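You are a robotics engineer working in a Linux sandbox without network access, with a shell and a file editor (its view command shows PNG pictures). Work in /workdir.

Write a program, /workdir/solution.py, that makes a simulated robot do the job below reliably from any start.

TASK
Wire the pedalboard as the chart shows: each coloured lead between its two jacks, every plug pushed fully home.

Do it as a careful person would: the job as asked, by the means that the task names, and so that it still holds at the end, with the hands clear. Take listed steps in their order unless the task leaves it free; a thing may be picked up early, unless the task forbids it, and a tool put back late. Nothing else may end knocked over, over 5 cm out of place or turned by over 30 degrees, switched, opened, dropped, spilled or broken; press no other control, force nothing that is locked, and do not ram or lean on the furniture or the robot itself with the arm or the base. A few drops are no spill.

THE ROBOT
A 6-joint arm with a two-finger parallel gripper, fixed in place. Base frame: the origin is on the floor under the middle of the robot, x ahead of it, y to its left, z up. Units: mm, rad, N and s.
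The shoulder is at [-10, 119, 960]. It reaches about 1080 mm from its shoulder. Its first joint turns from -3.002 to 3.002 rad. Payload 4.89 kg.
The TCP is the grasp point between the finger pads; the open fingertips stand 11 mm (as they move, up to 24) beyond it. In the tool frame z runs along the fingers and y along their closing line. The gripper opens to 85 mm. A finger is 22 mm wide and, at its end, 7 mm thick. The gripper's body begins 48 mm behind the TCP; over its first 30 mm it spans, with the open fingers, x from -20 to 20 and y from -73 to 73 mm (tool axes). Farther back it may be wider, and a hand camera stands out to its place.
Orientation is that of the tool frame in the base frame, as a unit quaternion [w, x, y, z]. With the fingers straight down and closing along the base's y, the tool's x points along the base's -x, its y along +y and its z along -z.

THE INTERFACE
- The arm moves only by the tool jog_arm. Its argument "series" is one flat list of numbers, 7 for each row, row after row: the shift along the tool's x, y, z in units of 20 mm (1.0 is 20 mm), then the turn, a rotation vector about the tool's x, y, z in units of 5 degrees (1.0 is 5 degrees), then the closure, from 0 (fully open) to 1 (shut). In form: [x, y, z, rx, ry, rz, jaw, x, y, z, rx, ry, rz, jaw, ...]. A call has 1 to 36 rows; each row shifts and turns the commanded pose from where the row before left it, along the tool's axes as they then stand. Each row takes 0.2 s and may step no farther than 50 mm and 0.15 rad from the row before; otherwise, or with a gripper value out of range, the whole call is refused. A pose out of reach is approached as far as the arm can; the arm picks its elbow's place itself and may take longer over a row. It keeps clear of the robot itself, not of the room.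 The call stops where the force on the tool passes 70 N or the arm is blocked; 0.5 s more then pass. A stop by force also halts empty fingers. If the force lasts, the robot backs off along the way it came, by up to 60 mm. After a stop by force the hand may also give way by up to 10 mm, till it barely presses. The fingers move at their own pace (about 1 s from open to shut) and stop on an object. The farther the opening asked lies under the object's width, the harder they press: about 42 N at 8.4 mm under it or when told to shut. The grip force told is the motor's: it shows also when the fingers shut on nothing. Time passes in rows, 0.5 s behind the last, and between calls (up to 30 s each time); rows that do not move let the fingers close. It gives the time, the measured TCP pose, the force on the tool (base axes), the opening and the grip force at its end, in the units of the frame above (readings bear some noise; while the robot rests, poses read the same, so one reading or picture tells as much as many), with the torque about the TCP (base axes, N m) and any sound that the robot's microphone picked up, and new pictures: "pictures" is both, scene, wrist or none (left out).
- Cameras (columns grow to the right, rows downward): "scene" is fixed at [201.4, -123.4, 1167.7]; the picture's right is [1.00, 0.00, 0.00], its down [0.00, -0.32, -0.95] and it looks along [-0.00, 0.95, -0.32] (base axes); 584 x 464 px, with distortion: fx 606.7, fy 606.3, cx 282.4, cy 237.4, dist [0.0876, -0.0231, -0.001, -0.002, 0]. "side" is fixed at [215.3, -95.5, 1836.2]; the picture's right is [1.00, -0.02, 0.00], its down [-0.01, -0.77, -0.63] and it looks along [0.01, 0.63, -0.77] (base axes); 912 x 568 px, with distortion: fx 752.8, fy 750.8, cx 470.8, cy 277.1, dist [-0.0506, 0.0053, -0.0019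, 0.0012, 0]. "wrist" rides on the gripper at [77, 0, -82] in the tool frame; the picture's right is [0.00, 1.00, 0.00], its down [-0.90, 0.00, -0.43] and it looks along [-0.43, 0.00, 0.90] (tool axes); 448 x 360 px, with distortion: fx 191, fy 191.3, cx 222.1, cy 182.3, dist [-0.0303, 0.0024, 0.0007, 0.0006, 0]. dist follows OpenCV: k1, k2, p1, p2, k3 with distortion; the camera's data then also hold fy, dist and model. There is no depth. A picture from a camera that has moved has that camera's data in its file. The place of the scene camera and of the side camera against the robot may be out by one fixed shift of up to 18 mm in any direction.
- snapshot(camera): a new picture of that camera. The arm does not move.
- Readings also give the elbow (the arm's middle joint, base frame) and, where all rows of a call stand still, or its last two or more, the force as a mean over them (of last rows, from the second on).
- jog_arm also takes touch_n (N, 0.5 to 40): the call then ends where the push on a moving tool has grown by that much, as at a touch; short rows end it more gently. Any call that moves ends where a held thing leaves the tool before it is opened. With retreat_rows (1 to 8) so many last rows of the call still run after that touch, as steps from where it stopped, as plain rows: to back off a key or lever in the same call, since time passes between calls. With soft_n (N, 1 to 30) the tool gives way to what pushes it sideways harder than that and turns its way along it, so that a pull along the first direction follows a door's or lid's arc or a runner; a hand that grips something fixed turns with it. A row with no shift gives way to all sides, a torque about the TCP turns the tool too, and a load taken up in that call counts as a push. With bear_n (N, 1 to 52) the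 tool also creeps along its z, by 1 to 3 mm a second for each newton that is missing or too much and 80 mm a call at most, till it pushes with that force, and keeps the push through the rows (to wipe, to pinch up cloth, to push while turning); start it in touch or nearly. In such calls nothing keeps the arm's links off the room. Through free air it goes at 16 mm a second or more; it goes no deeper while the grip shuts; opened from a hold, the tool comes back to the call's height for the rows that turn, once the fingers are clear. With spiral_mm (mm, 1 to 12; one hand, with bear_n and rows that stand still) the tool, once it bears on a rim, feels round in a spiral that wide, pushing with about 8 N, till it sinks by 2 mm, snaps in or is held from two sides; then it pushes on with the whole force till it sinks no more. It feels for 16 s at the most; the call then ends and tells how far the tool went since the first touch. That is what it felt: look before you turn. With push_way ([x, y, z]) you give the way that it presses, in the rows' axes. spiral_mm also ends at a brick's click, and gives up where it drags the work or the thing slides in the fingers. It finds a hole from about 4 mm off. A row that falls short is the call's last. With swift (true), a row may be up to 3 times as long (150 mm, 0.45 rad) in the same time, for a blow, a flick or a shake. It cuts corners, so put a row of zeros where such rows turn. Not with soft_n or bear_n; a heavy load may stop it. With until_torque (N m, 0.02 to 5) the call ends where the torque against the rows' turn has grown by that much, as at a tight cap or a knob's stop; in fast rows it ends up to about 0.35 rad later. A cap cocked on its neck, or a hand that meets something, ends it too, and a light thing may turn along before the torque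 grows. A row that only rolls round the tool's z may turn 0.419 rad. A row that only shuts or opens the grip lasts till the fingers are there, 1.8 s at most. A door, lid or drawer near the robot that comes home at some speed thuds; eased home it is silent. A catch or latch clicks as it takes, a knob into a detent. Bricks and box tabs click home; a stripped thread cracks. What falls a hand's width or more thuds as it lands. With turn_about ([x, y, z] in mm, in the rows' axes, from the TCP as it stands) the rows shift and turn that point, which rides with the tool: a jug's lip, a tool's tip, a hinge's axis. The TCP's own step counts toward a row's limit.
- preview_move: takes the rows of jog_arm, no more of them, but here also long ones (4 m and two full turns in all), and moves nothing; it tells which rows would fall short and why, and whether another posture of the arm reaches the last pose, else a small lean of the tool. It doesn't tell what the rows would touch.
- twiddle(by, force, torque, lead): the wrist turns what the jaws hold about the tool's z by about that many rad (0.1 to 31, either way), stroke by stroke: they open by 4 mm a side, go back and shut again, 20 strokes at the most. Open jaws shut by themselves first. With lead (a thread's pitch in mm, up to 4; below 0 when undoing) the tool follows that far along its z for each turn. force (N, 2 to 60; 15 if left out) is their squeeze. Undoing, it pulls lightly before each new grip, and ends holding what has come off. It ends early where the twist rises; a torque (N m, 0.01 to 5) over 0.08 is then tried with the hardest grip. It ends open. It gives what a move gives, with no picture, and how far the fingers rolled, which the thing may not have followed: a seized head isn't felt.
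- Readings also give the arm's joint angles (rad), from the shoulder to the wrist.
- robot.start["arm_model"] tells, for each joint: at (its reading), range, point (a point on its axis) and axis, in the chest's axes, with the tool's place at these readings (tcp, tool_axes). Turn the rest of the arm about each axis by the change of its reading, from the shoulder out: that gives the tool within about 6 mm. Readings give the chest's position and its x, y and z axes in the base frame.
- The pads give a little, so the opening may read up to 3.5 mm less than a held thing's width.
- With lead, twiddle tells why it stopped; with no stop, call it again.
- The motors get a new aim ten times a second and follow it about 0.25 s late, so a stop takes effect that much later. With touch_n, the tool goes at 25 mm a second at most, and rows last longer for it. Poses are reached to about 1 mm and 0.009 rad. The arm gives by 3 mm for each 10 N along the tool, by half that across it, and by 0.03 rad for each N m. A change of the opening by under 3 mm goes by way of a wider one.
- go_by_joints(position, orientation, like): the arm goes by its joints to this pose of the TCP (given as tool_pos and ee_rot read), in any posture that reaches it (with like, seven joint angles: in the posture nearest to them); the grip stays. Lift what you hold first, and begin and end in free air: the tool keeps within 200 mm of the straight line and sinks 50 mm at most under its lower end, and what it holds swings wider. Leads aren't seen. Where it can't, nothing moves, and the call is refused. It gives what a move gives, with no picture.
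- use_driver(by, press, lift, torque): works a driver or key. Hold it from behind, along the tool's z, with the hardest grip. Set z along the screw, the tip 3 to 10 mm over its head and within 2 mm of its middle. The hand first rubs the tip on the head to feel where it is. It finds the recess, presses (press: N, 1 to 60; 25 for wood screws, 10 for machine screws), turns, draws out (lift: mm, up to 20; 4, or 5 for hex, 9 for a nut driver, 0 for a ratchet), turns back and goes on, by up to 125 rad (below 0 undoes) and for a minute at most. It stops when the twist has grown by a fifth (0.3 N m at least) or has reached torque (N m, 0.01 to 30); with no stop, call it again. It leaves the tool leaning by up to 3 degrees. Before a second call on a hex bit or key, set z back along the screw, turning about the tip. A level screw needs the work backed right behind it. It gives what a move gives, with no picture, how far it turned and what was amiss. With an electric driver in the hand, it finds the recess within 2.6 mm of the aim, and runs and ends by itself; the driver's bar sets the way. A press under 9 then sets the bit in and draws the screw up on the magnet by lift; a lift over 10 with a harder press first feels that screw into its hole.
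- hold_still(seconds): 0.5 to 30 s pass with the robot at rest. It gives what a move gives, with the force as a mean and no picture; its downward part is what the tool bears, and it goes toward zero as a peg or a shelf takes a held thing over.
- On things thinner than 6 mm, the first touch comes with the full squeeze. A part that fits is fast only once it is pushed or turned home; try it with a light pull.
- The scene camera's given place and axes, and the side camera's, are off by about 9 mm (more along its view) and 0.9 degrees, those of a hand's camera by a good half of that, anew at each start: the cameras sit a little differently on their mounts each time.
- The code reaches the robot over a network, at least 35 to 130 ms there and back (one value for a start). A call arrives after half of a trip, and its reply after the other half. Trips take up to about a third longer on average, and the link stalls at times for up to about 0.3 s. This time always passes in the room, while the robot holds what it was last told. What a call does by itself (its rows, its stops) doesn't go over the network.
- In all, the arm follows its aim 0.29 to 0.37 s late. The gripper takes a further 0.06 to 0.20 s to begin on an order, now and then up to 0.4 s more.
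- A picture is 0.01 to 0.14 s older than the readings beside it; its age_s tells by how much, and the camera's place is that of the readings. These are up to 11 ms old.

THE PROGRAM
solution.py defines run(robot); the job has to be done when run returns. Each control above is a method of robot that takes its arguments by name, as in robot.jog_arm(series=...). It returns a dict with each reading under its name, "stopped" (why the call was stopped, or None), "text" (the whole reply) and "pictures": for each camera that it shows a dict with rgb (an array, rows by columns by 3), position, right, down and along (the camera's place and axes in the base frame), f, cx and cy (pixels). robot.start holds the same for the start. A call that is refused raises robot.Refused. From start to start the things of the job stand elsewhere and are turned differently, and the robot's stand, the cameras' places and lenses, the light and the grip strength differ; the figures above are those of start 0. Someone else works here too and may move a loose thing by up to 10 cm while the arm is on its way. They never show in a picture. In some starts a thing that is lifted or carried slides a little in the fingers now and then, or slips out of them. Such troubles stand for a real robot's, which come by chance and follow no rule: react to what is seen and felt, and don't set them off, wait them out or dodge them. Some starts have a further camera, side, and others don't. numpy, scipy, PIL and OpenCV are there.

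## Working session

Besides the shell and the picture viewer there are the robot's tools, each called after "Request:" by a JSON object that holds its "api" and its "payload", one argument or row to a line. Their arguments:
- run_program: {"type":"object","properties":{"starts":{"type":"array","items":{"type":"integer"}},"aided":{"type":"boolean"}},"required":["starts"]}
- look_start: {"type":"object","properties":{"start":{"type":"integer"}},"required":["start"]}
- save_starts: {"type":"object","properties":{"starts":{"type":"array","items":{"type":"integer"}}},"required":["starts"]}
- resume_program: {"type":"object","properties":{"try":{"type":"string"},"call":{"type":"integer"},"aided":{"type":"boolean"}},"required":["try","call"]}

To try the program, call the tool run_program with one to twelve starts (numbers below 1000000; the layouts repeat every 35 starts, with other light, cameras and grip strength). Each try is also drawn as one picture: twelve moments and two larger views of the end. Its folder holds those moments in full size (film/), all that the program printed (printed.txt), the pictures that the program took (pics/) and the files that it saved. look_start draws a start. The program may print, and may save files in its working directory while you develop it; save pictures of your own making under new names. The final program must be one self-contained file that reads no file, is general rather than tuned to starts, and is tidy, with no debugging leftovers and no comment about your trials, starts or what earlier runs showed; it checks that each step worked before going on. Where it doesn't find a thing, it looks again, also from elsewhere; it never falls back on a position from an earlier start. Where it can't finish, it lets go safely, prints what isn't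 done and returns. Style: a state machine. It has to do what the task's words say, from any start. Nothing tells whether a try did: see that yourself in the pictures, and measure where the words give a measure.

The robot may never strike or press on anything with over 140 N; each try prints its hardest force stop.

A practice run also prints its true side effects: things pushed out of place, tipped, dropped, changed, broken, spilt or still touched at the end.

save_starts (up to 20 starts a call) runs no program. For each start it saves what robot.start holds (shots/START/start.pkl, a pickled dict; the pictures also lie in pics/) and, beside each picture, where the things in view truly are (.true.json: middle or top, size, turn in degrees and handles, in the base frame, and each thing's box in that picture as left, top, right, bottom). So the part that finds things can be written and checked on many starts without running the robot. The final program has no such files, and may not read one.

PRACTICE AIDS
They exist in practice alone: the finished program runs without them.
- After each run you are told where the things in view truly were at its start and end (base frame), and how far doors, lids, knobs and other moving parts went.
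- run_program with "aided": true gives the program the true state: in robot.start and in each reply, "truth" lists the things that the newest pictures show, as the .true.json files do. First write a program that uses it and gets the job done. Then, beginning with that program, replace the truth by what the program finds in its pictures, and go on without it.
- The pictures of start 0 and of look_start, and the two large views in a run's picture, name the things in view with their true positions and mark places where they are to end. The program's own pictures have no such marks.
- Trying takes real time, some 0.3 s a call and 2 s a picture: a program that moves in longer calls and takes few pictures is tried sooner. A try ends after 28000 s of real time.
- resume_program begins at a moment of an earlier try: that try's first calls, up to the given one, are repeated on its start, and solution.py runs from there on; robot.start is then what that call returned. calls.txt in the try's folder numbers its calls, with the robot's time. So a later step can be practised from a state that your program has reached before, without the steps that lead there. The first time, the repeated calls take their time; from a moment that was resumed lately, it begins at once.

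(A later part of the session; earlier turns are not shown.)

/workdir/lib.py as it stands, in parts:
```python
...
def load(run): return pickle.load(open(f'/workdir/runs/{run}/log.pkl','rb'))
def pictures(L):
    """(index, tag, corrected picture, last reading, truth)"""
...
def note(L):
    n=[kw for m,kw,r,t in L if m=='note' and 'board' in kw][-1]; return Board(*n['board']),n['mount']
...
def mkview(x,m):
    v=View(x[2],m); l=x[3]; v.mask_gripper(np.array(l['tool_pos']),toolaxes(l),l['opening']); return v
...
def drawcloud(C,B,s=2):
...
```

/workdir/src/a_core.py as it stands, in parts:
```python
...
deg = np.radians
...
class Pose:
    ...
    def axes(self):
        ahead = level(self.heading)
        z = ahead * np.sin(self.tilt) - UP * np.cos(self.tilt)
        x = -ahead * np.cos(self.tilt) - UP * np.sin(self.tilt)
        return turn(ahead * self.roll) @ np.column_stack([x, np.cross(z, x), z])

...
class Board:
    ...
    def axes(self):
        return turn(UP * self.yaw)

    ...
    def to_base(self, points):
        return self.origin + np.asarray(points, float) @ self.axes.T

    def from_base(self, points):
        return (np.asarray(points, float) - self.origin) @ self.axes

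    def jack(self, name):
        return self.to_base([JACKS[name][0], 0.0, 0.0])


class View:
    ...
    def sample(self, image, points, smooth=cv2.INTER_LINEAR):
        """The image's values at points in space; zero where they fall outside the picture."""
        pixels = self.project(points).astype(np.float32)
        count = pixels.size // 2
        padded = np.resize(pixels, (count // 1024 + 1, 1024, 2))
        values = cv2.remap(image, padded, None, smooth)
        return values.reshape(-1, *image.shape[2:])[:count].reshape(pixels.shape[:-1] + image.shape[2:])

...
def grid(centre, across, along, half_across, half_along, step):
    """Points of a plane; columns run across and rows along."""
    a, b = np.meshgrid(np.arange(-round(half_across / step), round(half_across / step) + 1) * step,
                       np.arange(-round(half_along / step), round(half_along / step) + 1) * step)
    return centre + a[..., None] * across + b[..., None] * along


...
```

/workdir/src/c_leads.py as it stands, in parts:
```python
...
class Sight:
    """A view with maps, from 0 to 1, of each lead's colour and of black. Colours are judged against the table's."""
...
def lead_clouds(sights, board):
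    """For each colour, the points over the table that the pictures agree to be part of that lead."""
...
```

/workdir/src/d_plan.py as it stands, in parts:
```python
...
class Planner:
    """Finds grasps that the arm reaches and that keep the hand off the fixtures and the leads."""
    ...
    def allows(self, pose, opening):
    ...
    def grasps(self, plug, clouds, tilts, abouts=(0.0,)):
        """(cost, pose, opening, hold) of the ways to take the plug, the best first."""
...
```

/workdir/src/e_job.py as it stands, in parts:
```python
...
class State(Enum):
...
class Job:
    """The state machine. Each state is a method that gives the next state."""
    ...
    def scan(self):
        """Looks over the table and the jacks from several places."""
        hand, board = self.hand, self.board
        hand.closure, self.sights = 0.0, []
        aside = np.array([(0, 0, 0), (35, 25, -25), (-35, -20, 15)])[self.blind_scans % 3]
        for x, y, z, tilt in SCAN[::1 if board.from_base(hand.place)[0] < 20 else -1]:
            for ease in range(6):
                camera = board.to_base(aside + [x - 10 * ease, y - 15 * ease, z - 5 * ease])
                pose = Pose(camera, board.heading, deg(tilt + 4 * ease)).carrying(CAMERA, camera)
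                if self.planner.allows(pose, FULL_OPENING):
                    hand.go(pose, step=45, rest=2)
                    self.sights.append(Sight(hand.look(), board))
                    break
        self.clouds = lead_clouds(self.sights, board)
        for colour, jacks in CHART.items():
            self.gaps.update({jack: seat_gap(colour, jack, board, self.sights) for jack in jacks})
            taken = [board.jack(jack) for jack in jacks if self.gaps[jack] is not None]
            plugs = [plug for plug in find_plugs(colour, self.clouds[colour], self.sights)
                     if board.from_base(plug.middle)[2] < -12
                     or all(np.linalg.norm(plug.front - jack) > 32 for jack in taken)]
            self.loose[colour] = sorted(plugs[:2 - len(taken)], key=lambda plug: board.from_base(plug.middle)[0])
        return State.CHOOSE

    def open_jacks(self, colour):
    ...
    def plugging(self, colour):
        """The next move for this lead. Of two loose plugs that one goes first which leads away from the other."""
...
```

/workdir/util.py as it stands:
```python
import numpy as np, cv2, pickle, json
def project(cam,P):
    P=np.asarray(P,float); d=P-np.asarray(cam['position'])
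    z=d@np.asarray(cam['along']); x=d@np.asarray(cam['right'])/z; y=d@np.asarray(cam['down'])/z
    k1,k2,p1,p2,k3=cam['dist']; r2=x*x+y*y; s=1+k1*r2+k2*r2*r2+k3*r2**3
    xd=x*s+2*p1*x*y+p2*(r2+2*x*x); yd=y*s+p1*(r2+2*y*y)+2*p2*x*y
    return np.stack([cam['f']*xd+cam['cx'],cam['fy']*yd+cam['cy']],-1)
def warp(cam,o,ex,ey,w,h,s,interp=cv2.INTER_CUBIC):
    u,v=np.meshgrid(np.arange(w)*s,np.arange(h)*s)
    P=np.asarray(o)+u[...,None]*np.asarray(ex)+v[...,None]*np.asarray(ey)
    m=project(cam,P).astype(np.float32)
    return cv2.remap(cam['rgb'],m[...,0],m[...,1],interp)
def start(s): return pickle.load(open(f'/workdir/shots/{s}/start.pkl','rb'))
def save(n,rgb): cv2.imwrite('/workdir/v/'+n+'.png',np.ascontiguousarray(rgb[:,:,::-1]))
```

Request:
{"api": "run_program", "payload": {
  "starts": [0,3],
  "aided": true
}}

```text
start 0: the program ran to its end; ended at 701 s after 485 calls; force stops 0; side effects: none; picture: runs/008_start0/film.png
truly, at the start (base frame, mm): red patch lead middle [125.0, 492.0, 743.0]; red plug middle [48.0, 561.0, 747.0], turned 31.0 degrees; red plug middle [100.0, 592.0, 747.0], turned 31.0 degrees; blue patch lead middle [427.0, 811.0, 743.0]; blue plug middle [328.0, 842.0, 747.0], turned 55.0 degrees; blue plug middle [363.0, 892.0, 747.0], turned 55.0 degrees; yellow power lead middle [214.0, 639.0, 743.0]; yellow plug middle [131.0, 681.0, 745.0], turned 44.0 degrees; yellow plug middle [174.0, 723.0, 745.0], turned 44.0 degrees; white power lead middle [306.0, 762.0, 743.0]; white plug middle [217.0, 790.0, 745.0], turned 54.0 degrees; white plug middle [252.0, 838.0, 745.0], turned 54.0 degrees
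truly, at the end (base frame, mm): red patch lead middle [144.0, 694.0, 777.0]; red plug middle [34.0, 675.0, 782.0], turned 45.0 degrees; red plug middle [154.0, 795.0, 782.0], turned 45.0 degrees; blue patch lead middle [298.0, 801.0, 768.0]; blue plug middle [205.0, 846.0, 782.0], turned 45.0 degrees; blue plug middle [254.0, 895.0, 782.0], turned 45.0 degrees; yellow power lead middle [116.0, 621.0, 775.0]; yellow plug middle [16.0, 642.0, 782.0], turned 48.0 degrees; yellow plug middle [79.0, 705.0, 782.0], turned 46.0 degrees; white power lead middle [216.0, 723.0, 762.0]; white plug middle [124.0, 750.0, 782.0], turned 45.0 degrees; white plug middle [187.0, 813.0, 782.0], turned 46.0 degrees; tuner box middle [-117.0, 542.0, 748.0], turned 50.0 degrees; brown mailer right inner wall middle [-74.0, 422.0, 741.0], turned to -0.0 degrees (shut 90.0, open 0.0)
truly, parts that move: brown mailer right inner wall turns from 90 (shut) to 0 (open) degrees: -0 at the start, -0 to -0 on the way, -0 at the end; brown mailer right wall top turns from 90 (shut) to 0 (open) degrees: -0 at the start, -0 to -0 on the way, -0 at the end; brown mailer right outer wall turns from 90 (shut) to 0 (open) degrees: -0 at the start, -0 to -0 on the way, -0 at the end
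moves 16 snaps 8

start 3: the program ran to its end; ended at 499 s after 371 calls; force stops 0; side effects: none; picture: runs/008_start3/film.png
truly, at the start (base frame, mm): red patch lead middle [385.0, 422.0, 743.0]; red plug middle [386.0, 525.0, 747.0], turned -18.0 degrees; red plug middle [443.0, 507.0, 747.0], turned -17.0 degrees; blue patch lead middle [865.0, 406.0, 743.0]; blue plug middle [812.0, 495.0, 747.0], turned 13.0 degrees; blue plug middle [871.0, 509.0, 747.0], turned 13.0 degrees; yellow power lead middle [602.0, 476.0, 746.0]; yellow plug middle [572.0, 563.0, 745.0], turned -1.0 degrees; yellow plug middle [632.0, 562.0, 745.0], turned -1.0 degrees; white power lead middle [591.0, 402.0, 743.0]; white plug middle [572.0, 494.0, 745.0], turned -7.0 degrees; white plug middle [632.0, 487.0, 745.0], turned -7.0 degrees
truly, at the end (base frame, mm): red patch lead middle [586.0, 515.0, 771.0]; red plug middle [501.0, 603.0, 782.0], turned 0.0 degrees; red plug middle [671.0, 603.0, 782.0], turned 0.0 degrees; blue patch lead middle [778.0, 506.0, 768.0]; blue plug middle [743.0, 603.0, 782.0], turned 0.0 degrees; blue plug middle [812.0, 603.0, 782.0], turned 0.0 degrees; yellow power lead middle [558.0, 578.0, 786.0]; yellow plug middle [466.0, 592.0, 782.0], turned 4.0 degrees; yellow plug middle [555.0, 593.0, 782.0], turned 3.0 degrees; white power lead middle [663.0, 505.0, 768.0]; white plug middle [618.0, 588.0, 782.0], turned -1.0 degrees; white plug middle [707.0, 593.0, 782.0], turned 0.0 degrees; tuner box middle [300.0, 616.0, 748.0], turned 5.0 degrees; brown mailer right inner wall middle [246.0, 501.0, 741.0], turned to -0.0 degrees (shut 90.0, open 0.0)
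truly, parts that move: brown mailer right inner wall turns from 90 (shut) to 0 (open) degrees: -0 at the start, -0 to -0 on the way, -0 at the end; brown mailer right wall top turns from 90 (shut) to 0 (open) degrees: -0 at the start, -0 to -0 on the way, -0 at the end; brown mailer right outer wall turns from 90 (shut) to 0 (open) degrees: -0 at the start, -0 to -0 on the way, -0 at the end
moves 9 snaps 7
```

```bash
cd /workdir && cat > tr.sh <<'EOF'
#!/bin/bash
grep -v -E 'approach>grasp|release>scan|lay>release|locate>|survey>' /workdir/runs/$1/trace.txt | sed -e "s/np.float64//g; s/'//g; s/ tilt / t/; s/ about 0//; s/ roll 0//; s/scan>choose/S/; s/choose>approach/C/; s/  */ /g" | cut -c1-${2:-230}
EOF
chmod +x tr.sh; ./tr.sh 008_start0; ./tr.sh 008_start3
```

```text
[32] S y(48,-67,5,h2,p1) w(126,-50,6,h11,p1) w(185,-41,6,h11,p1) b(244,-102,7,h10,p-2) b(303,-91,7,h15,p7) r(-157,-103,5,h-15,p-0) r(-99,-118,6,h-15,p-1) {}
[32] C r(-157,-103,5,h-15,p-0) -> [-240. -90. -35.] t20 about -0 open 25.0 cost 0
[42] grasp>lay open 14.1 grip 42.4 front [-13.4 -0. 26.7]
[62] S y(-12,-66,5,h1,p1) y(48,-67,5,h1,p1) w(126,-51,6,h11,p0) w(185,-41,6,h11,p1) b(243,-102,8,h15,p8) b(303,-91,7,h15,p6) r(-241,-103,6,h4,p1) r(-103,-116,6,h-36,p1) {}
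[62] C r(-103,-116,6,h-36,p1) -> [-180. -105. -35.] t20 about -0 open 25.0 cost 0
[73] grasp>lay open 13.9 grip 42.1 front [-14. -0. 26.4]
[93] S y(-12,-66,5,h2,p1) y(48,-67,5,h2,p2) w(125,-50,6,h11,p1) w(185,-41,6,h11,p1) b(243,-102,8,h12,p2) b(302,-91,8,h16,p7) r(-241,-103,6,h4,p4) r(-180,-117,5,h-0,p-0) {}
[93] C y(-12,-66,5,h2,p1) -> DRIVE 9V t20 open 22.0 cost 0
[103] grasp>carry open 10.8 grip 41.6 front [-12.6 -0. 27.6]
[106] carry>enter tip [-0.2 -5.6 0.6] F [-0.4 0.1 0. ] open 10.8 calls 3 
[110] enter>press tip [-0.1 5.3 -1.4] F [ 0.4 -0.4 -0.2] open 10.8 calls 4 
[112] press>release tip [-0. 10.4 -0.8] F [-1.3 -1. -1. ] open 10.8 calls 2 heard: snap
[129] S y(32,-69,5,h-47,p2) w(125,-50,6,h11,p0) w(185,-41,6,h11,p1) b(243,-102,7,h12,p3) b(302,-91,7,h16,p8) r(-241,-104,6,h4,p1) r(-180,-117,5,h-1,p1) {DRIVE 9V: -1.5}
[129] C y(32,-69,5,h-47,p2) -> POWER 1 t20 open 22.0 cost 0
[143] grasp>carry open 10.7 grip 42.0 front [-12.8 -0. 28.3]
[146] carry>enter tip [-0.2 -4. 0.4] F [ 0.8 -0.5 -0.2] open 10.7 calls 3 
[148] enter>press tip [-0.5 4.4 0.1] F [1. 0.7 0.6] open 10.7 calls 2 
[150] press>release tip [-0.3 10.8 -0.6] F [ -5.5 -17.4 5.3] open 10.7 calls 2 heard: snap
[167] S w(126,-50,6,h11,p1) w(185,-41,6,h11,p1) b(243,-102,7,h12,p2) b(302,-91,7,h16,p8) r(-241,-104,6,h4,p1) r(-180,-117,5,h-2,p2) {DRIVE 9V: -1.25, POWER 1: -1.0}
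[167] C w(126,-50,6,h11,p1) -> POWER 3 t20 open 22.0 cost 0
[177] grasp>carry open 10.5 grip 42.1 front [-12.7 0. 27.3]
[180] carry>enter tip [ 1.8 -4.7 -1.5] F [ 0.4 -0.6 0.1] open 10.5 calls 3 
[183] enter>press tip [-0.2 4.5 -0.2] F [0.8 1.3 0. ] open 10.5 calls 3 
[185] press>release tip [-0.4 10.6 -0.7] F [ 0.8 -0.5 0.1] open 10.5 calls 2 heard: snap
[202] S w(172,-46,6,h-36,p1) b(244,-102,7,h12,p1) b(302,-91,7,h16,p7) r(-241,-104,6,h4,p4) r(-180,-117,5,h-1,p1) {DRIVE 9V: -1.0, POWER 1: -1.0, POWER 3: -1.75}
[202] C w(172,-46,6,h-36,p1) -> ECHO 9V t20 open 22.0 cost 0
[213] grasp>carry open 10.9 grip 41.8 front [-12. 0. 27.7]
[216] carry>enter tip [-1. -3.6 -0.8] F [ 0.7 -0.7 0.3] open 10.9 calls 3 
[219] enter>press tip [0. 5.2 0.2] F [-0.5 1.2 -1. ] open 10.9 calls 3 
[221] press>release tip [-0.1 10.2 0.1] F [ -6. -17.3 1.3] open 10.9 calls 2 heard: snap
[238] S b(243,-102,7,h11,p1) b(302,-91,7,h15,p6) r(-241,-104,6,h3,p4) r(-179,-117,5,h-2,p2) {DRIVE 9V: -0.5, POWER 1: -1.0, POWER 3: -1.75, ECHO 9V: -2.5}
[238] C b(243,-102,7,h11,p1) -> ECHO OUT t20 open 25.0 cost 7
[248] grasp>carry open 14.0 grip 41.6 front [-13.2 -0. 26.6]
[251] carry>enter tip [ 0.2 -4.4 0.5] F [-1.1 0.4 -1. ] open 14.0 calls 3 
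[253] enter>press tip [-0.4 6.4 0. ] F [-0.1 -1.3 -1.6] open 14.0 calls 2 
[255] press>release tip [-0.2 30.1 -0.1] F [-0.9 -1.2 -2.4] open 14.0 calls 2 heard: snap
[272] S b(296,-86,7,h-47,p-1) r(-241,-103,5,h4,p3) r(-180,-117,5,h-1,p0) {DRIVE 9V: -0.75, POWER 1: -1.0, POWER 3: -2.0, ECHO 9V: -2.5, ECHO OUT: -2.5}
[272] C b(296,-86,7,h-47,p-1) -> AMP IN t20 open 25.0 cost 20
[282] grasp>carry open 14.1 grip 41.8 front [-13.5 0. 25.9]
[285] carry>enter tip [ 0.1 -4.4 -0.7] F [ 0.9 0.4 -0.3] open 14.1 calls 3 
[289] enter>press tip [-0.7 7.2 0.1] F [ 0.4 0. -0.3] open 14.1 calls 4 
[291] press>release tip [-0.1 31.6 -0. ] F [ -3.9 -13.8 -1.1] open 14.1 calls 2 heard: snap
[308] S r(-241,-104,6,h4,p2) r(-180,-117,5,h-1,p1) {DRIVE 9V: -1.25, POWER 1: -1.5, POWER 3: -2.0, ECHO 9V: -2.75, ECHO OUT: -2.25, AMP IN: -2.25}
[308] C r(-241,-104,6,h4,p2) -> DRIVE OUT t20 open 25.0 cost 75
[320] grasp>carry open 13.9 grip 42.1 front [-12.9 0. 26.1]
[323] carry>enter tip [ 0.6 -3.4 -0.4] F [-0.2 0.5 0.6] open 13.9 calls 3 
[325] enter>press tip [-0.1 6.9 -0.4] F [-0. 0.1 0.4] open 13.9 calls 2 
[327] press>release tip [-0.3 30.9 -0.5] F [-2.8 -2.7 0.2] open 13.9 calls 2 heard: snap
[344] S r(-155,-80,6,h84,p-1) {DRIVE 9V: -1.0, POWER 1: -0.75, POWER 3: -2.0, ECHO 9V: -2.5, ECHO OUT: -2.5, AMP IN: -2.25, DRIVE OUT: -1.75}
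[344] C r(-155,-80,6,h84,p-1) -> ECHO IN t20 open 25.0 cost 7
[347] approach>scan r(-155,-80,6,h84,p-1) -> ECHO IN t20 open 25.0 cost 7
[361] S r(-155,-80,6,h84,p-1) {DRIVE 9V: -0.75, POWER 1: -1.25, POWER 3: -2.0, ECHO 9V: -2.5, ECHO OUT: -2.5, AMP IN: -2.25, DRIVE OUT: -1.75}
[361] C r(-155,-80,6,h84,p-1) -> ECHO IN t20 open 25.0 cost 5
[364] approach>scan r(-155,-80,6,h84,p-1) -> ECHO IN t20 open 25.0 cost 5
[378] S r(-155,-80,6,h84,p-1) {DRIVE 9V: -1.0, POWER 1: -0.75, POWER 3: -2.0, ECHO 9V: -2.5, ECHO OUT: -2.25, AMP IN: -2.0, DRIVE OUT: -1.5}
[378] C r(-155,-80,6,h84,p-1) -> ECHO IN t20 open 25.0 cost 5
[381] approach>scan r(-155,-80,6,h84,p-1) -> ECHO IN t20 open 25.0 cost 5
[395] S r(-155,-80,6,h84,p-1) {DRIVE 9V: -1.25, POWER 1: -1.25, POWER 3: -2.0, ECHO 9V: -2.5, ECHO OUT: -2.5, AMP IN: -2.25, DRIVE OUT: -1.5}
[395] C r(-155,-80,6,h84,p-1) -> ECHO IN t20 open 25.0 cost 6
[398] approach>scan r(-155,-80,6,h84,p-1) -> ECHO IN t20 open 25.0 cost 6
[412] S r(-155,-80,6,h84,p-1) {DRIVE 9V: -1.0, POWER 1: -1.0, POWER 3: -2.0, ECHO 9V: -2.25, ECHO OUT: -2.25, AMP IN: -2.25, DRIVE OUT: -1.75}
[412] C r(-155,-80,6,h84,p-1) -> ECHO IN t20 open 25.0 cost 9
[415] approach>scan r(-155,-80,6,h84,p-1) -> ECHO IN t20 open 25.0 cost 9
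[429] S r(-155,-80,6,h85,p-1) {DRIVE 9V: -1.5, POWER 1: -1.25, POWER 3: -2.0, ECHO 9V: -2.5, ECHO OUT: -2.25, AMP IN: -2.5, DRIVE OUT: -1.75}
[429] C r(-155,-80,6,h85,p-1) -> ECHO IN t20 open 25.0 cost 10
[432] approach>scan r(-155,-80,6,h85,p-1) -> ECHO IN t20 open 25.0 cost 10
[446] S r(-155,-80,6,h84,p-1) {DRIVE 9V: -0.5, POWER 1: -0.75, POWER 3: -2.0, ECHO 9V: -2.25, ECHO OUT: -2.25, AMP IN: -2.0, DRIVE OUT: -1.5}
[446] C r(-155,-80,6,h84,p-1) -> ECHO IN t14 open 25.0 cost 12
[459] grasp>carry open 13.6 grip 42.1 front [-13.7 0. 26.7]
[462] carry>enter tip [ 1.7 -7.9 -0. ] F [-0.4 -0.6 -0.7] open 13.9 calls 3 
[465] enter>press tip [0.1 8.2 0.3] F [-1.1 -1.3 -1.6] open 13.7 calls 3 
[467] press>release tip [ 0.1 29.3 0.3] F [-1.1 -2.1 -1.9] open 13.7 calls 2 heard: snap
[484] S {DRIVE 9V: -1.75, POWER 1: -1.25, POWER 3: -2.0, ECHO 9V: -2.5, ECHO OUT: -2.25, AMP IN: -2.0, DRIVE OUT: -1.75, ECHO IN: -2.0}
[484] choose>park r(-155,-80,7,h84,p0) -> ECHO IN t20 open 25.0 cost 4
[485] park>done 
[32] S y(-13,-42,5,h0,p1) y(47,-43,5,h1,p0) w(-14,-111,6,h-5,p4) w(45,-118,6,h-5,p3) b(229,-120,7,h15,p1) b(286,-106,7,h20,p8) r(-203,-90,5,h-18,p-1) r(-145,-108,5,h-18,p-1) {}
[32] C y(-13,-42,5,h0,p1) -> DRIVE 9V t20 open 22.0 cost 0
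[42] grasp>carry open 10.9 grip 41.6 front [-12. -0. 27.7]
[45] carry>enter tip [ 0.1 -5.3 0.4] F [-0. -0.4 -0.8] open 10.9 calls 3 
[51] enter>press tip [ 0.1 5.7 -0.2] F [-2. -4.6 -0.5] open 10.9 calls 6 
[53] press>release tip [-0.1 11.6 -0.6] F [ -2.1 -23.3 3.5] open 10.9 calls 2 heard: snap
[70] S y(34,-44,7,h-39,p-7) w(-1,-109,4,h19,p-5) b(229,-120,7,h15,p1) b(287,-106,7,h18,p6) r(-203,-90,6,h-19,p3) r(-146,-108,6,h-18,p3) {DRIVE 9V: -1.5}
[70] C y(34,-44,7,h-39,p-7) -> POWER 1 t20 open 22.0 cost 0
[80] grasp>carry open 10.9 grip 41.9 front [-12.2 -0. 27.2]
[83] carry>enter tip [-0.4 -5.1 -0.9] F [ 0.1 -0. 0.1] open 10.9 calls 3 
[89] enter>press tip [-0.1 5.8 0.3] F [ 0.7 0.4 -0.7] open 10.9 calls 6 
[91] press>release tip [-0.1 11. -0.6] F [ -1.8 -13.9 1.7] open 10.9 calls 2 heard: snap
[108] S w(-10,-112,14,h-19,p22) w(-0,-108,7,h16,p4) b(229,-120,7,h14,p-1) b(287,-106,7,h20,p8) r(-203,-90,6,h-18,p1) r(-146,-108,6,h-19,p2) {DRIVE 9V: -1.75, POWER 1: -1.25}
[108] C w(-0,-108,7,h16,p4) -> ECHO 9V t20 open 17.0 cost 12
[117] grasp>release open 0.1 grip 32.0 front [-12.2 -0. 27.2]
[134] S w(-0,-108,6,h15,p3) b(229,-120,7,h15,p1) b(287,-106,7,h19,p8) r(-203,-90,5,h-18,p2) r(-146,-108,6,h-18,p1) {DRIVE 9V: -1.25, POWER 1: -1.5}
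[134] choose>scan 
[148] S w(-16,-111,5,h-6,p-1) w(-0,-108,6,h15,p3) b(229,-120,7,h14,p0) b(287,-106,7,h18,p7) r(-203,-90,6,h-20,p5) r(-146,-108,5,h-19,p1) {DRIVE 9V: -1.75, POWER 1: -1.75}
[148] C w(-0,-108,6,h15,p3) -> ECHO 9V t26 open 17.0 cost 65
[159] grasp>carry open 11.0 grip 41.5 front [-10.5 0. 30. ]
[162] carry>enter tip [ 1.9 -5.3 0.1] F [-0.2 -1.5 -0.9] open 11.0 calls 3 
[166] enter>press tip [-0.1 5.4 0.5] F [ 0.6 -0. 0. ] open 11.0 calls 4 
[168] press>release tip [-0.2 10.7 0.2] F [ -1.3 -16.7 0.2] open 11.0 calls 2 heard: snap
[185] S w(-25,-101,6,h59,p-1) b(229,-120,7,h15,p1) b(287,-106,7,h19,p8) r(-203,-90,5,h-18,p1) r(-146,-108,6,h-18,p0) {DRIVE 9V: -0.5, POWER 1: -1.25, ECHO 9V: -3.0}
[185] C w(-25,-101,6,h59,p-1) -> POWER 3 t38 open 22.0 cost 73
[195] grasp>carry open 10.8 grip 41.6 front [-9.2 -0. 34.7]
[198] carry>enter tip [-1.8 -6.2 -0. ] F [-0.1 -0.1 0.3] open 10.8 calls 3 
[201] enter>press tip [-0.1 5.7 0.7] F [-1. 2. -1.] open 10.8 calls 3 
[205] press>release tip [ 0.3 8.3 -0. ] F [-1.5 -3. 0.1] open 10.8 calls 4 
[222] S b(229,-120,7,h15,p1) b(287,-106,8,h22,p12) r(-203,-90,6,h-18,p0) r(-146,-108,5,h-18,p-0) {DRIVE 9V: -2.25, POWER 1: -1.5, POWER 3: 1.0, ECHO 9V: -3.0}
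[222] C b(229,-120,7,h15,p1) -> ECHO OUT t20 open 25.0 cost 26
[234] grasp>carry open 13.8 grip 42.2 front [-12.5 0. 25.9]
[237] carry>enter tip [-0.5 -3.6 0.3] F [-0.3 -1. -1.3] open 13.8 calls 3 
[239] enter>press tip [0.5 6.6 0.1] F [-1.7 -0.4 0.1] open 13.8 calls 2 
[241] press>release tip [-0. 30.4 -0.2] F [ 0.4 -1.9 -1.6] open 13.8 calls 2 heard: snap
[258] S b(286,-95,7,h-49,p-2) r(-203,-90,5,h-18,p1) r(-145,-108,6,h-18,p0) {DRIVE 9V: -1.5, POWER 1: -1.5, POWER 3: 1.25, ECHO 9V: -2.5, ECHO OUT: -2.25}
[258] C b(286,-95,7,h-49,p-2) -> AMP IN t14 roll -20 open 25.0 cost 38
[269] grasp>carry open 14.2 grip 41.8 front [-11.7 -0. 23.1]
[272] carry>enter tip [ 0.7 -5.6 2.2] F [-0.5 -0.3 0.3] open 14.2 calls 3 
[275] enter>press tip [-0.4 6.7 0.1] F [-0.8 -0.7 1. ] open 14.2 calls 3 
[277] press>release tip [-0.2 30.6 -0. ] F [-0.9 -1.3 3. ] open 14.2 calls 2 heard: snap
[294] S r(-203,-90,5,h-17,p-1) r(-145,-108,6,h-18,p-1) {DRIVE 9V: -2.75, POWER 1: -1.5, POWER 3: 1.5, ECHO 9V: -2.75, ECHO OUT: -2.25, AMP IN: -2.0}
[294] C r(-145,-108,6,h-18,p-1) -> ECHO IN t20 open 25.0 cost 0
[306] grasp>carry open 14.0 grip 41.8 front [-12.8 -0. 26.1]
[309] carry>enter tip [ 0.6 -3.7 -2.4] F [-0.1 -0.7 -0.7] open 14.0 calls 3 
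[312] enter>press tip [ 0.1 6. -0.2] F [ 0.6 -2.3 2.2] open 14.0 calls 3 
[314] press>release tip [-0.2 31. -0.4] F [ -4. -18.4 2. ] open 14.0 calls 2 heard: snap
[331] S r(-94,-115,6,h71,p1) {DRIVE 9V: -1.75, POWER 1: -1.5, POWER 3: 1.5, ECHO 9V: -2.75, ECHO OUT: -2.25, AMP IN: -1.75, ECHO IN: -1.75}
[331] C r(-94,-115,6,h71,p1) -> DRIVE OUT t20 open 25.0 cost 0
[343] grasp>carry open 14.1 grip 41.8 front [-13.5 0. 26.9]
[346] carry>enter tip [ 0.8 -5.1 -2.1] F [-0.4 -0.3 0.3] open 14.1 calls 3 
[351] enter>press tip [ 0.1 6.8 -0.1] F [ 0.2 -0.4 0.3] open 14.1 calls 5 
[353] press>release tip [-0.1 30.4 -0.3] F [ 0.3 -1.4 -0.4] open 14.1 calls 2 heard: snap
[370] S {DRIVE 9V: -0.5, POWER 1: -1.5, POWER 3: 1.75, ECHO 9V: -2.75, ECHO OUT: -2.25, AMP IN: -1.75, DRIVE OUT: -2.0, ECHO IN: -2.0}
[370] choose>park r(-94,-115,7,h70,p0) -> DRIVE OUT t20 open 25.0 cost 0
[371] park>done 
```

```bash
cd /workdir && cat >> lib.py <<'EOF'
def blocks(run):
    """[(state, note, [pictures], call number)]"""
    L=load(run); P={x[0]:x for x in pictures(L)}; out=[]; cur=[]; calls=[]; n=0
    for i,(m,kw,r,t) in enumerate(L):
        if m not in('note','start'): n+=1; calls.append((m,kw,r))
        if i in P: cur.append(P[i])
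        if m=='note' and 'state' in kw: out.append(dict(state=kw['state'],note=kw,pics=cur,n=n,calls=calls)); cur=[]; calls=[]
    return L,out
def at(run,n,state=None):
    L,Bk=blocks(run); B,m=note(L)
    b=[b for b in Bk if b['n']==n and (b['pics'] or state) and (state is None or b['state']==state)][0]
    return B,[mkview(x,m) for x in b['pics']],b
def bright(im,g=1.45): return np.clip(im*g,0,255).astype(np.uint8)
def montage(ims,cols,name='a'):
    h=max(i.shape[0] for i in ims); w=max(i.shape[1] for i in ims)
    ims=[np.pad(i,((0,h-i.shape[0]),(0,w-i.shape[1]),(0,0))) for i in ims]; ims+=[ims[0]*0]*(-len(ims)%cols)
    save(name,np.vstack([np.hstack(ims[k:k+cols]) for k in range(0,len(ims),cols)]))
EOF
cat > t10.py <<'EOF'
from lib import *
ims=[]
for run,n,k in (('008_start0',308,1),('008_start0',344,1),('008_start0',347,0),('008_start0',484,3),('008_start3',70,3),('008_start3',108,3),('008_start3',134,3),('008_start3',185,3),('008_start3',222,3),('008_start3',331,3),('008_start3',370,3),('008_start3',370,2)):
    B,V,b=at(run,n); ims.append(bright(V[k].rgb[:290]))
montage(ims,4)
B,V,b=at('008_start0',308); save('b',drawcloud(lead_clouds([Sight(v,B) for v in V],B),B))
EOF
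python t10.py
```

```text
(no output)
```

View /workdir/v/a.png

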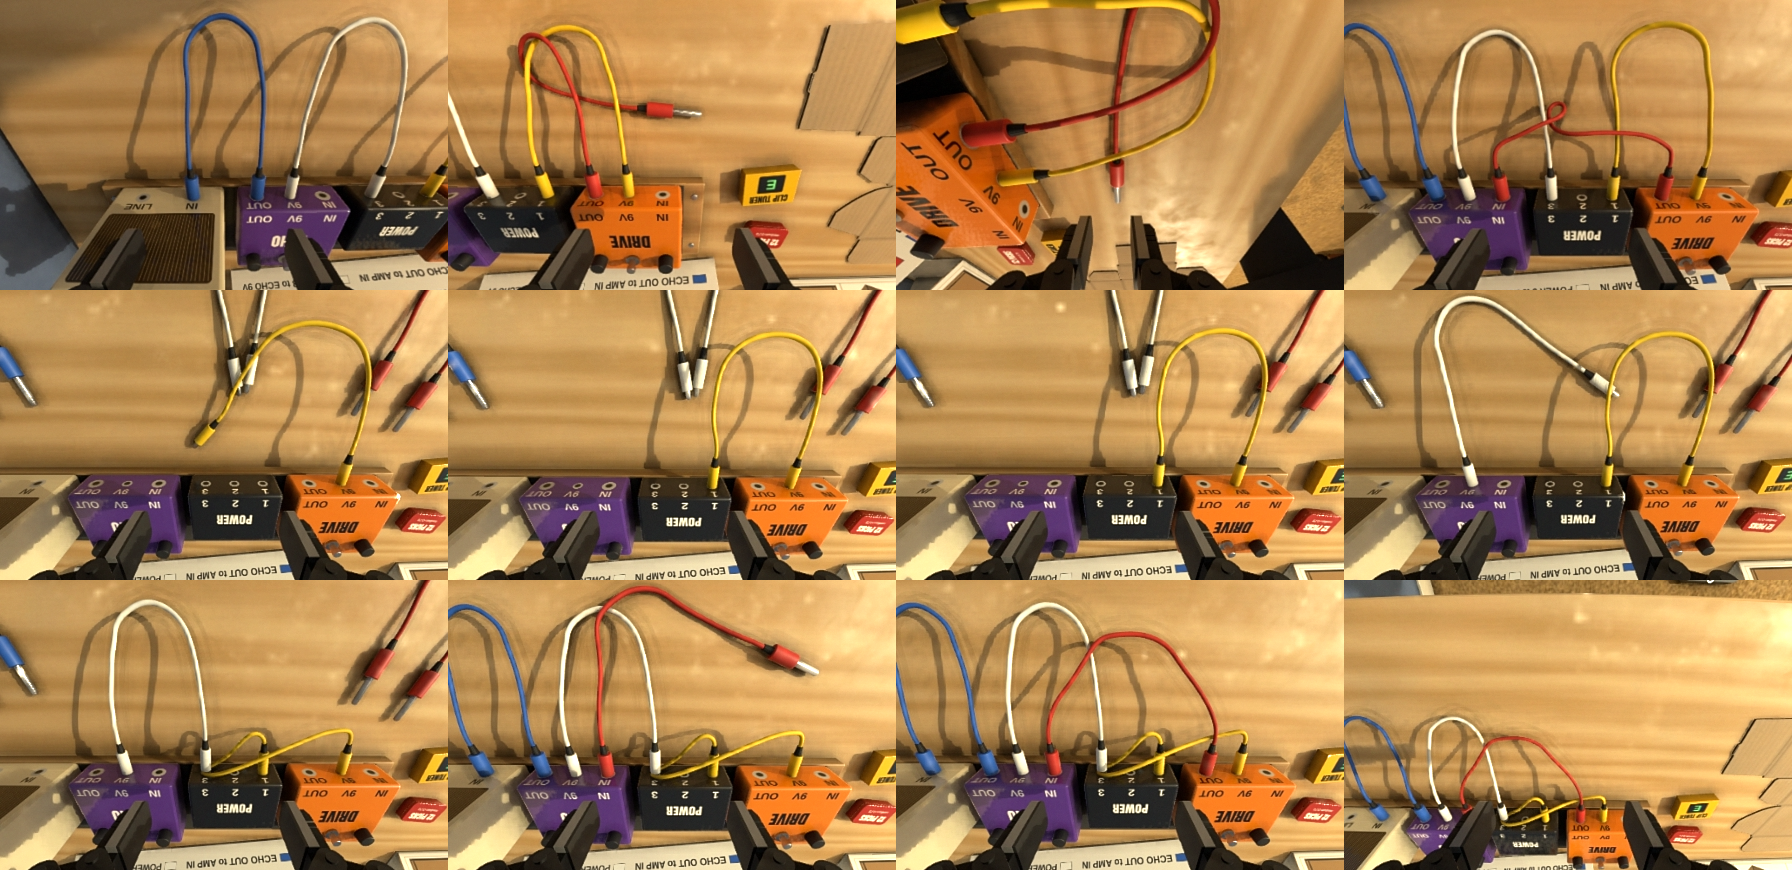

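View /workdir/v/b.png

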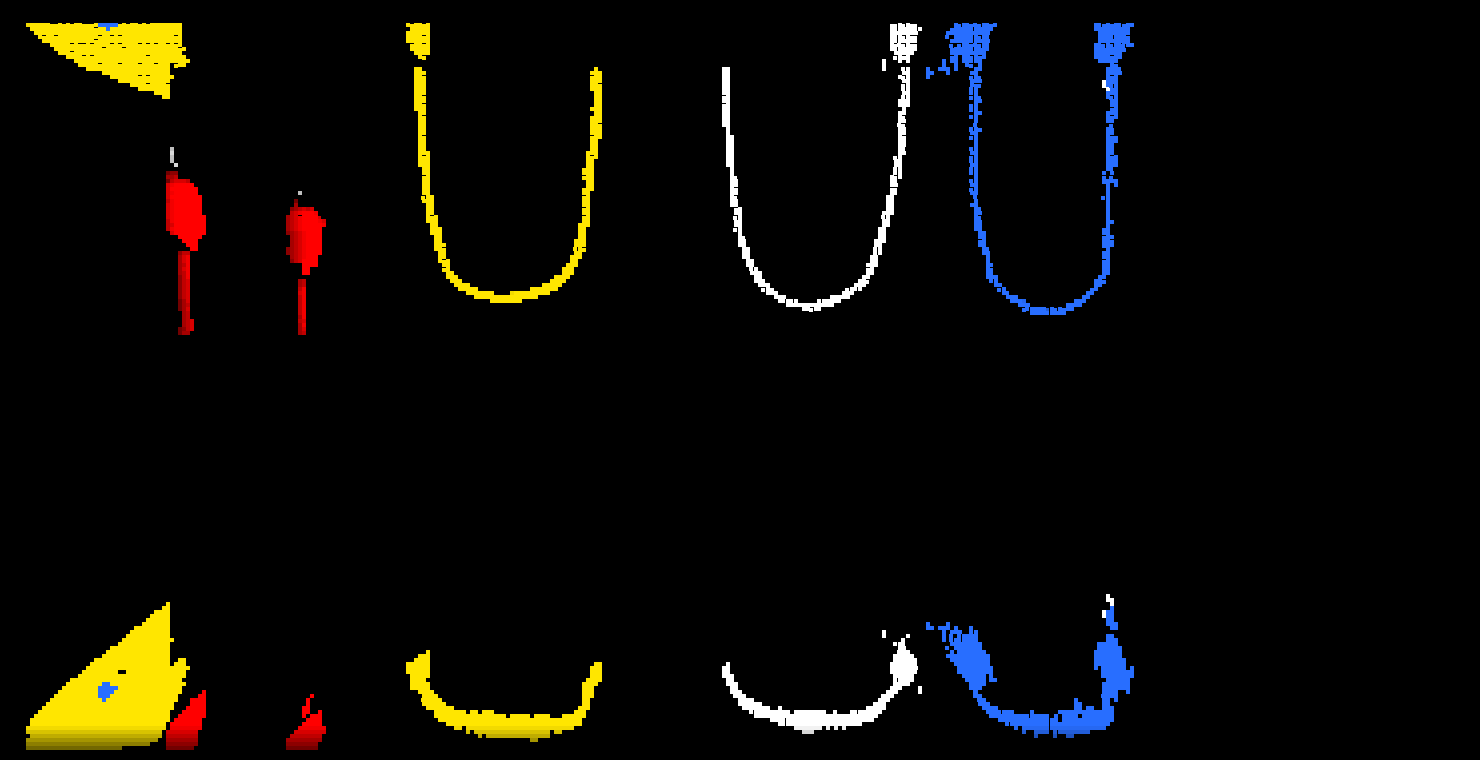

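```bash
cd /workdir && cat >> lib.py <<'EOF'
import types
def replay(run,n):
    L=load(run); B,V,b=at(run,n)
    job=Job(types.SimpleNamespace(start=L[0][2])); job.board=B; job.planner=Planner(job.kinematics,B)
    job.sights=[Sight(v,B) for v in V]; job.take_stock(); return job
EOF
python - <<'EOF'
s=open('/workdir/src/e_job.py').read()
s=s.replace('''                    break
        self.clouds = lead_clouds(self.sights, board)
''','''                    break
        self.take_stock()
        return State.CHOOSE

    def take_stock(self):
        board = self.board
        self.clouds = lead_clouds(self.sights, board)
''').replace('''key=lambda plug: board.from_base(plug.middle)[0])
        return State.CHOOSE
''','''key=lambda plug: board.from_base(plug.middle)[0])
''')
open('/workdir/src/e_job.py','w').write(s)
EOF
cat > t11.py <<'EOF'
from lib import *
job=replay('008_start0',308); B=job.board
p=job.loose['red'][1]
for cost,pose,op,hold in job.planner.grasps(p,job.clouds,deg([20,26,14])): print(cost,np.degrees(hold.tilt),op, job.planner.allows(hold.pose(B.jack('ECHO IN'),B.heading),op))
print(job.planner.plugging(p,'ECHO IN',job.clouds))
B,V,b=at('008_start3',370); v=V[2]
im=v.sample(v.rgb,grid(B.to_base([50,-160,-42]),B.axes[:,0],-B.axes[:,1],400,200,1))
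for y in range(-350,1,50): cv2.putText(im,str(y),(2,40-y),0,0.4,(0,255,0)); cv2.line(im,(40,40-y),(60,40-y),(0,255,0))
B,V,b=at('008_start3',32); v=V[-1]
im2=v.sample(v.rgb,grid(B.to_base([150,-160,-42]),B.axes[:,0],-B.axes[:,1],400,200,1))
for x in range(300,501,50): cv2.putText(im2,str(x),(x+250,390),0,0.4,(0,255,0)); cv2.line(im2,(x+250,300),(x+250,380),(0,255,0))
montage([bright(im),bright(im2)],2)
EOF
python t11.py
```

```text
None
```

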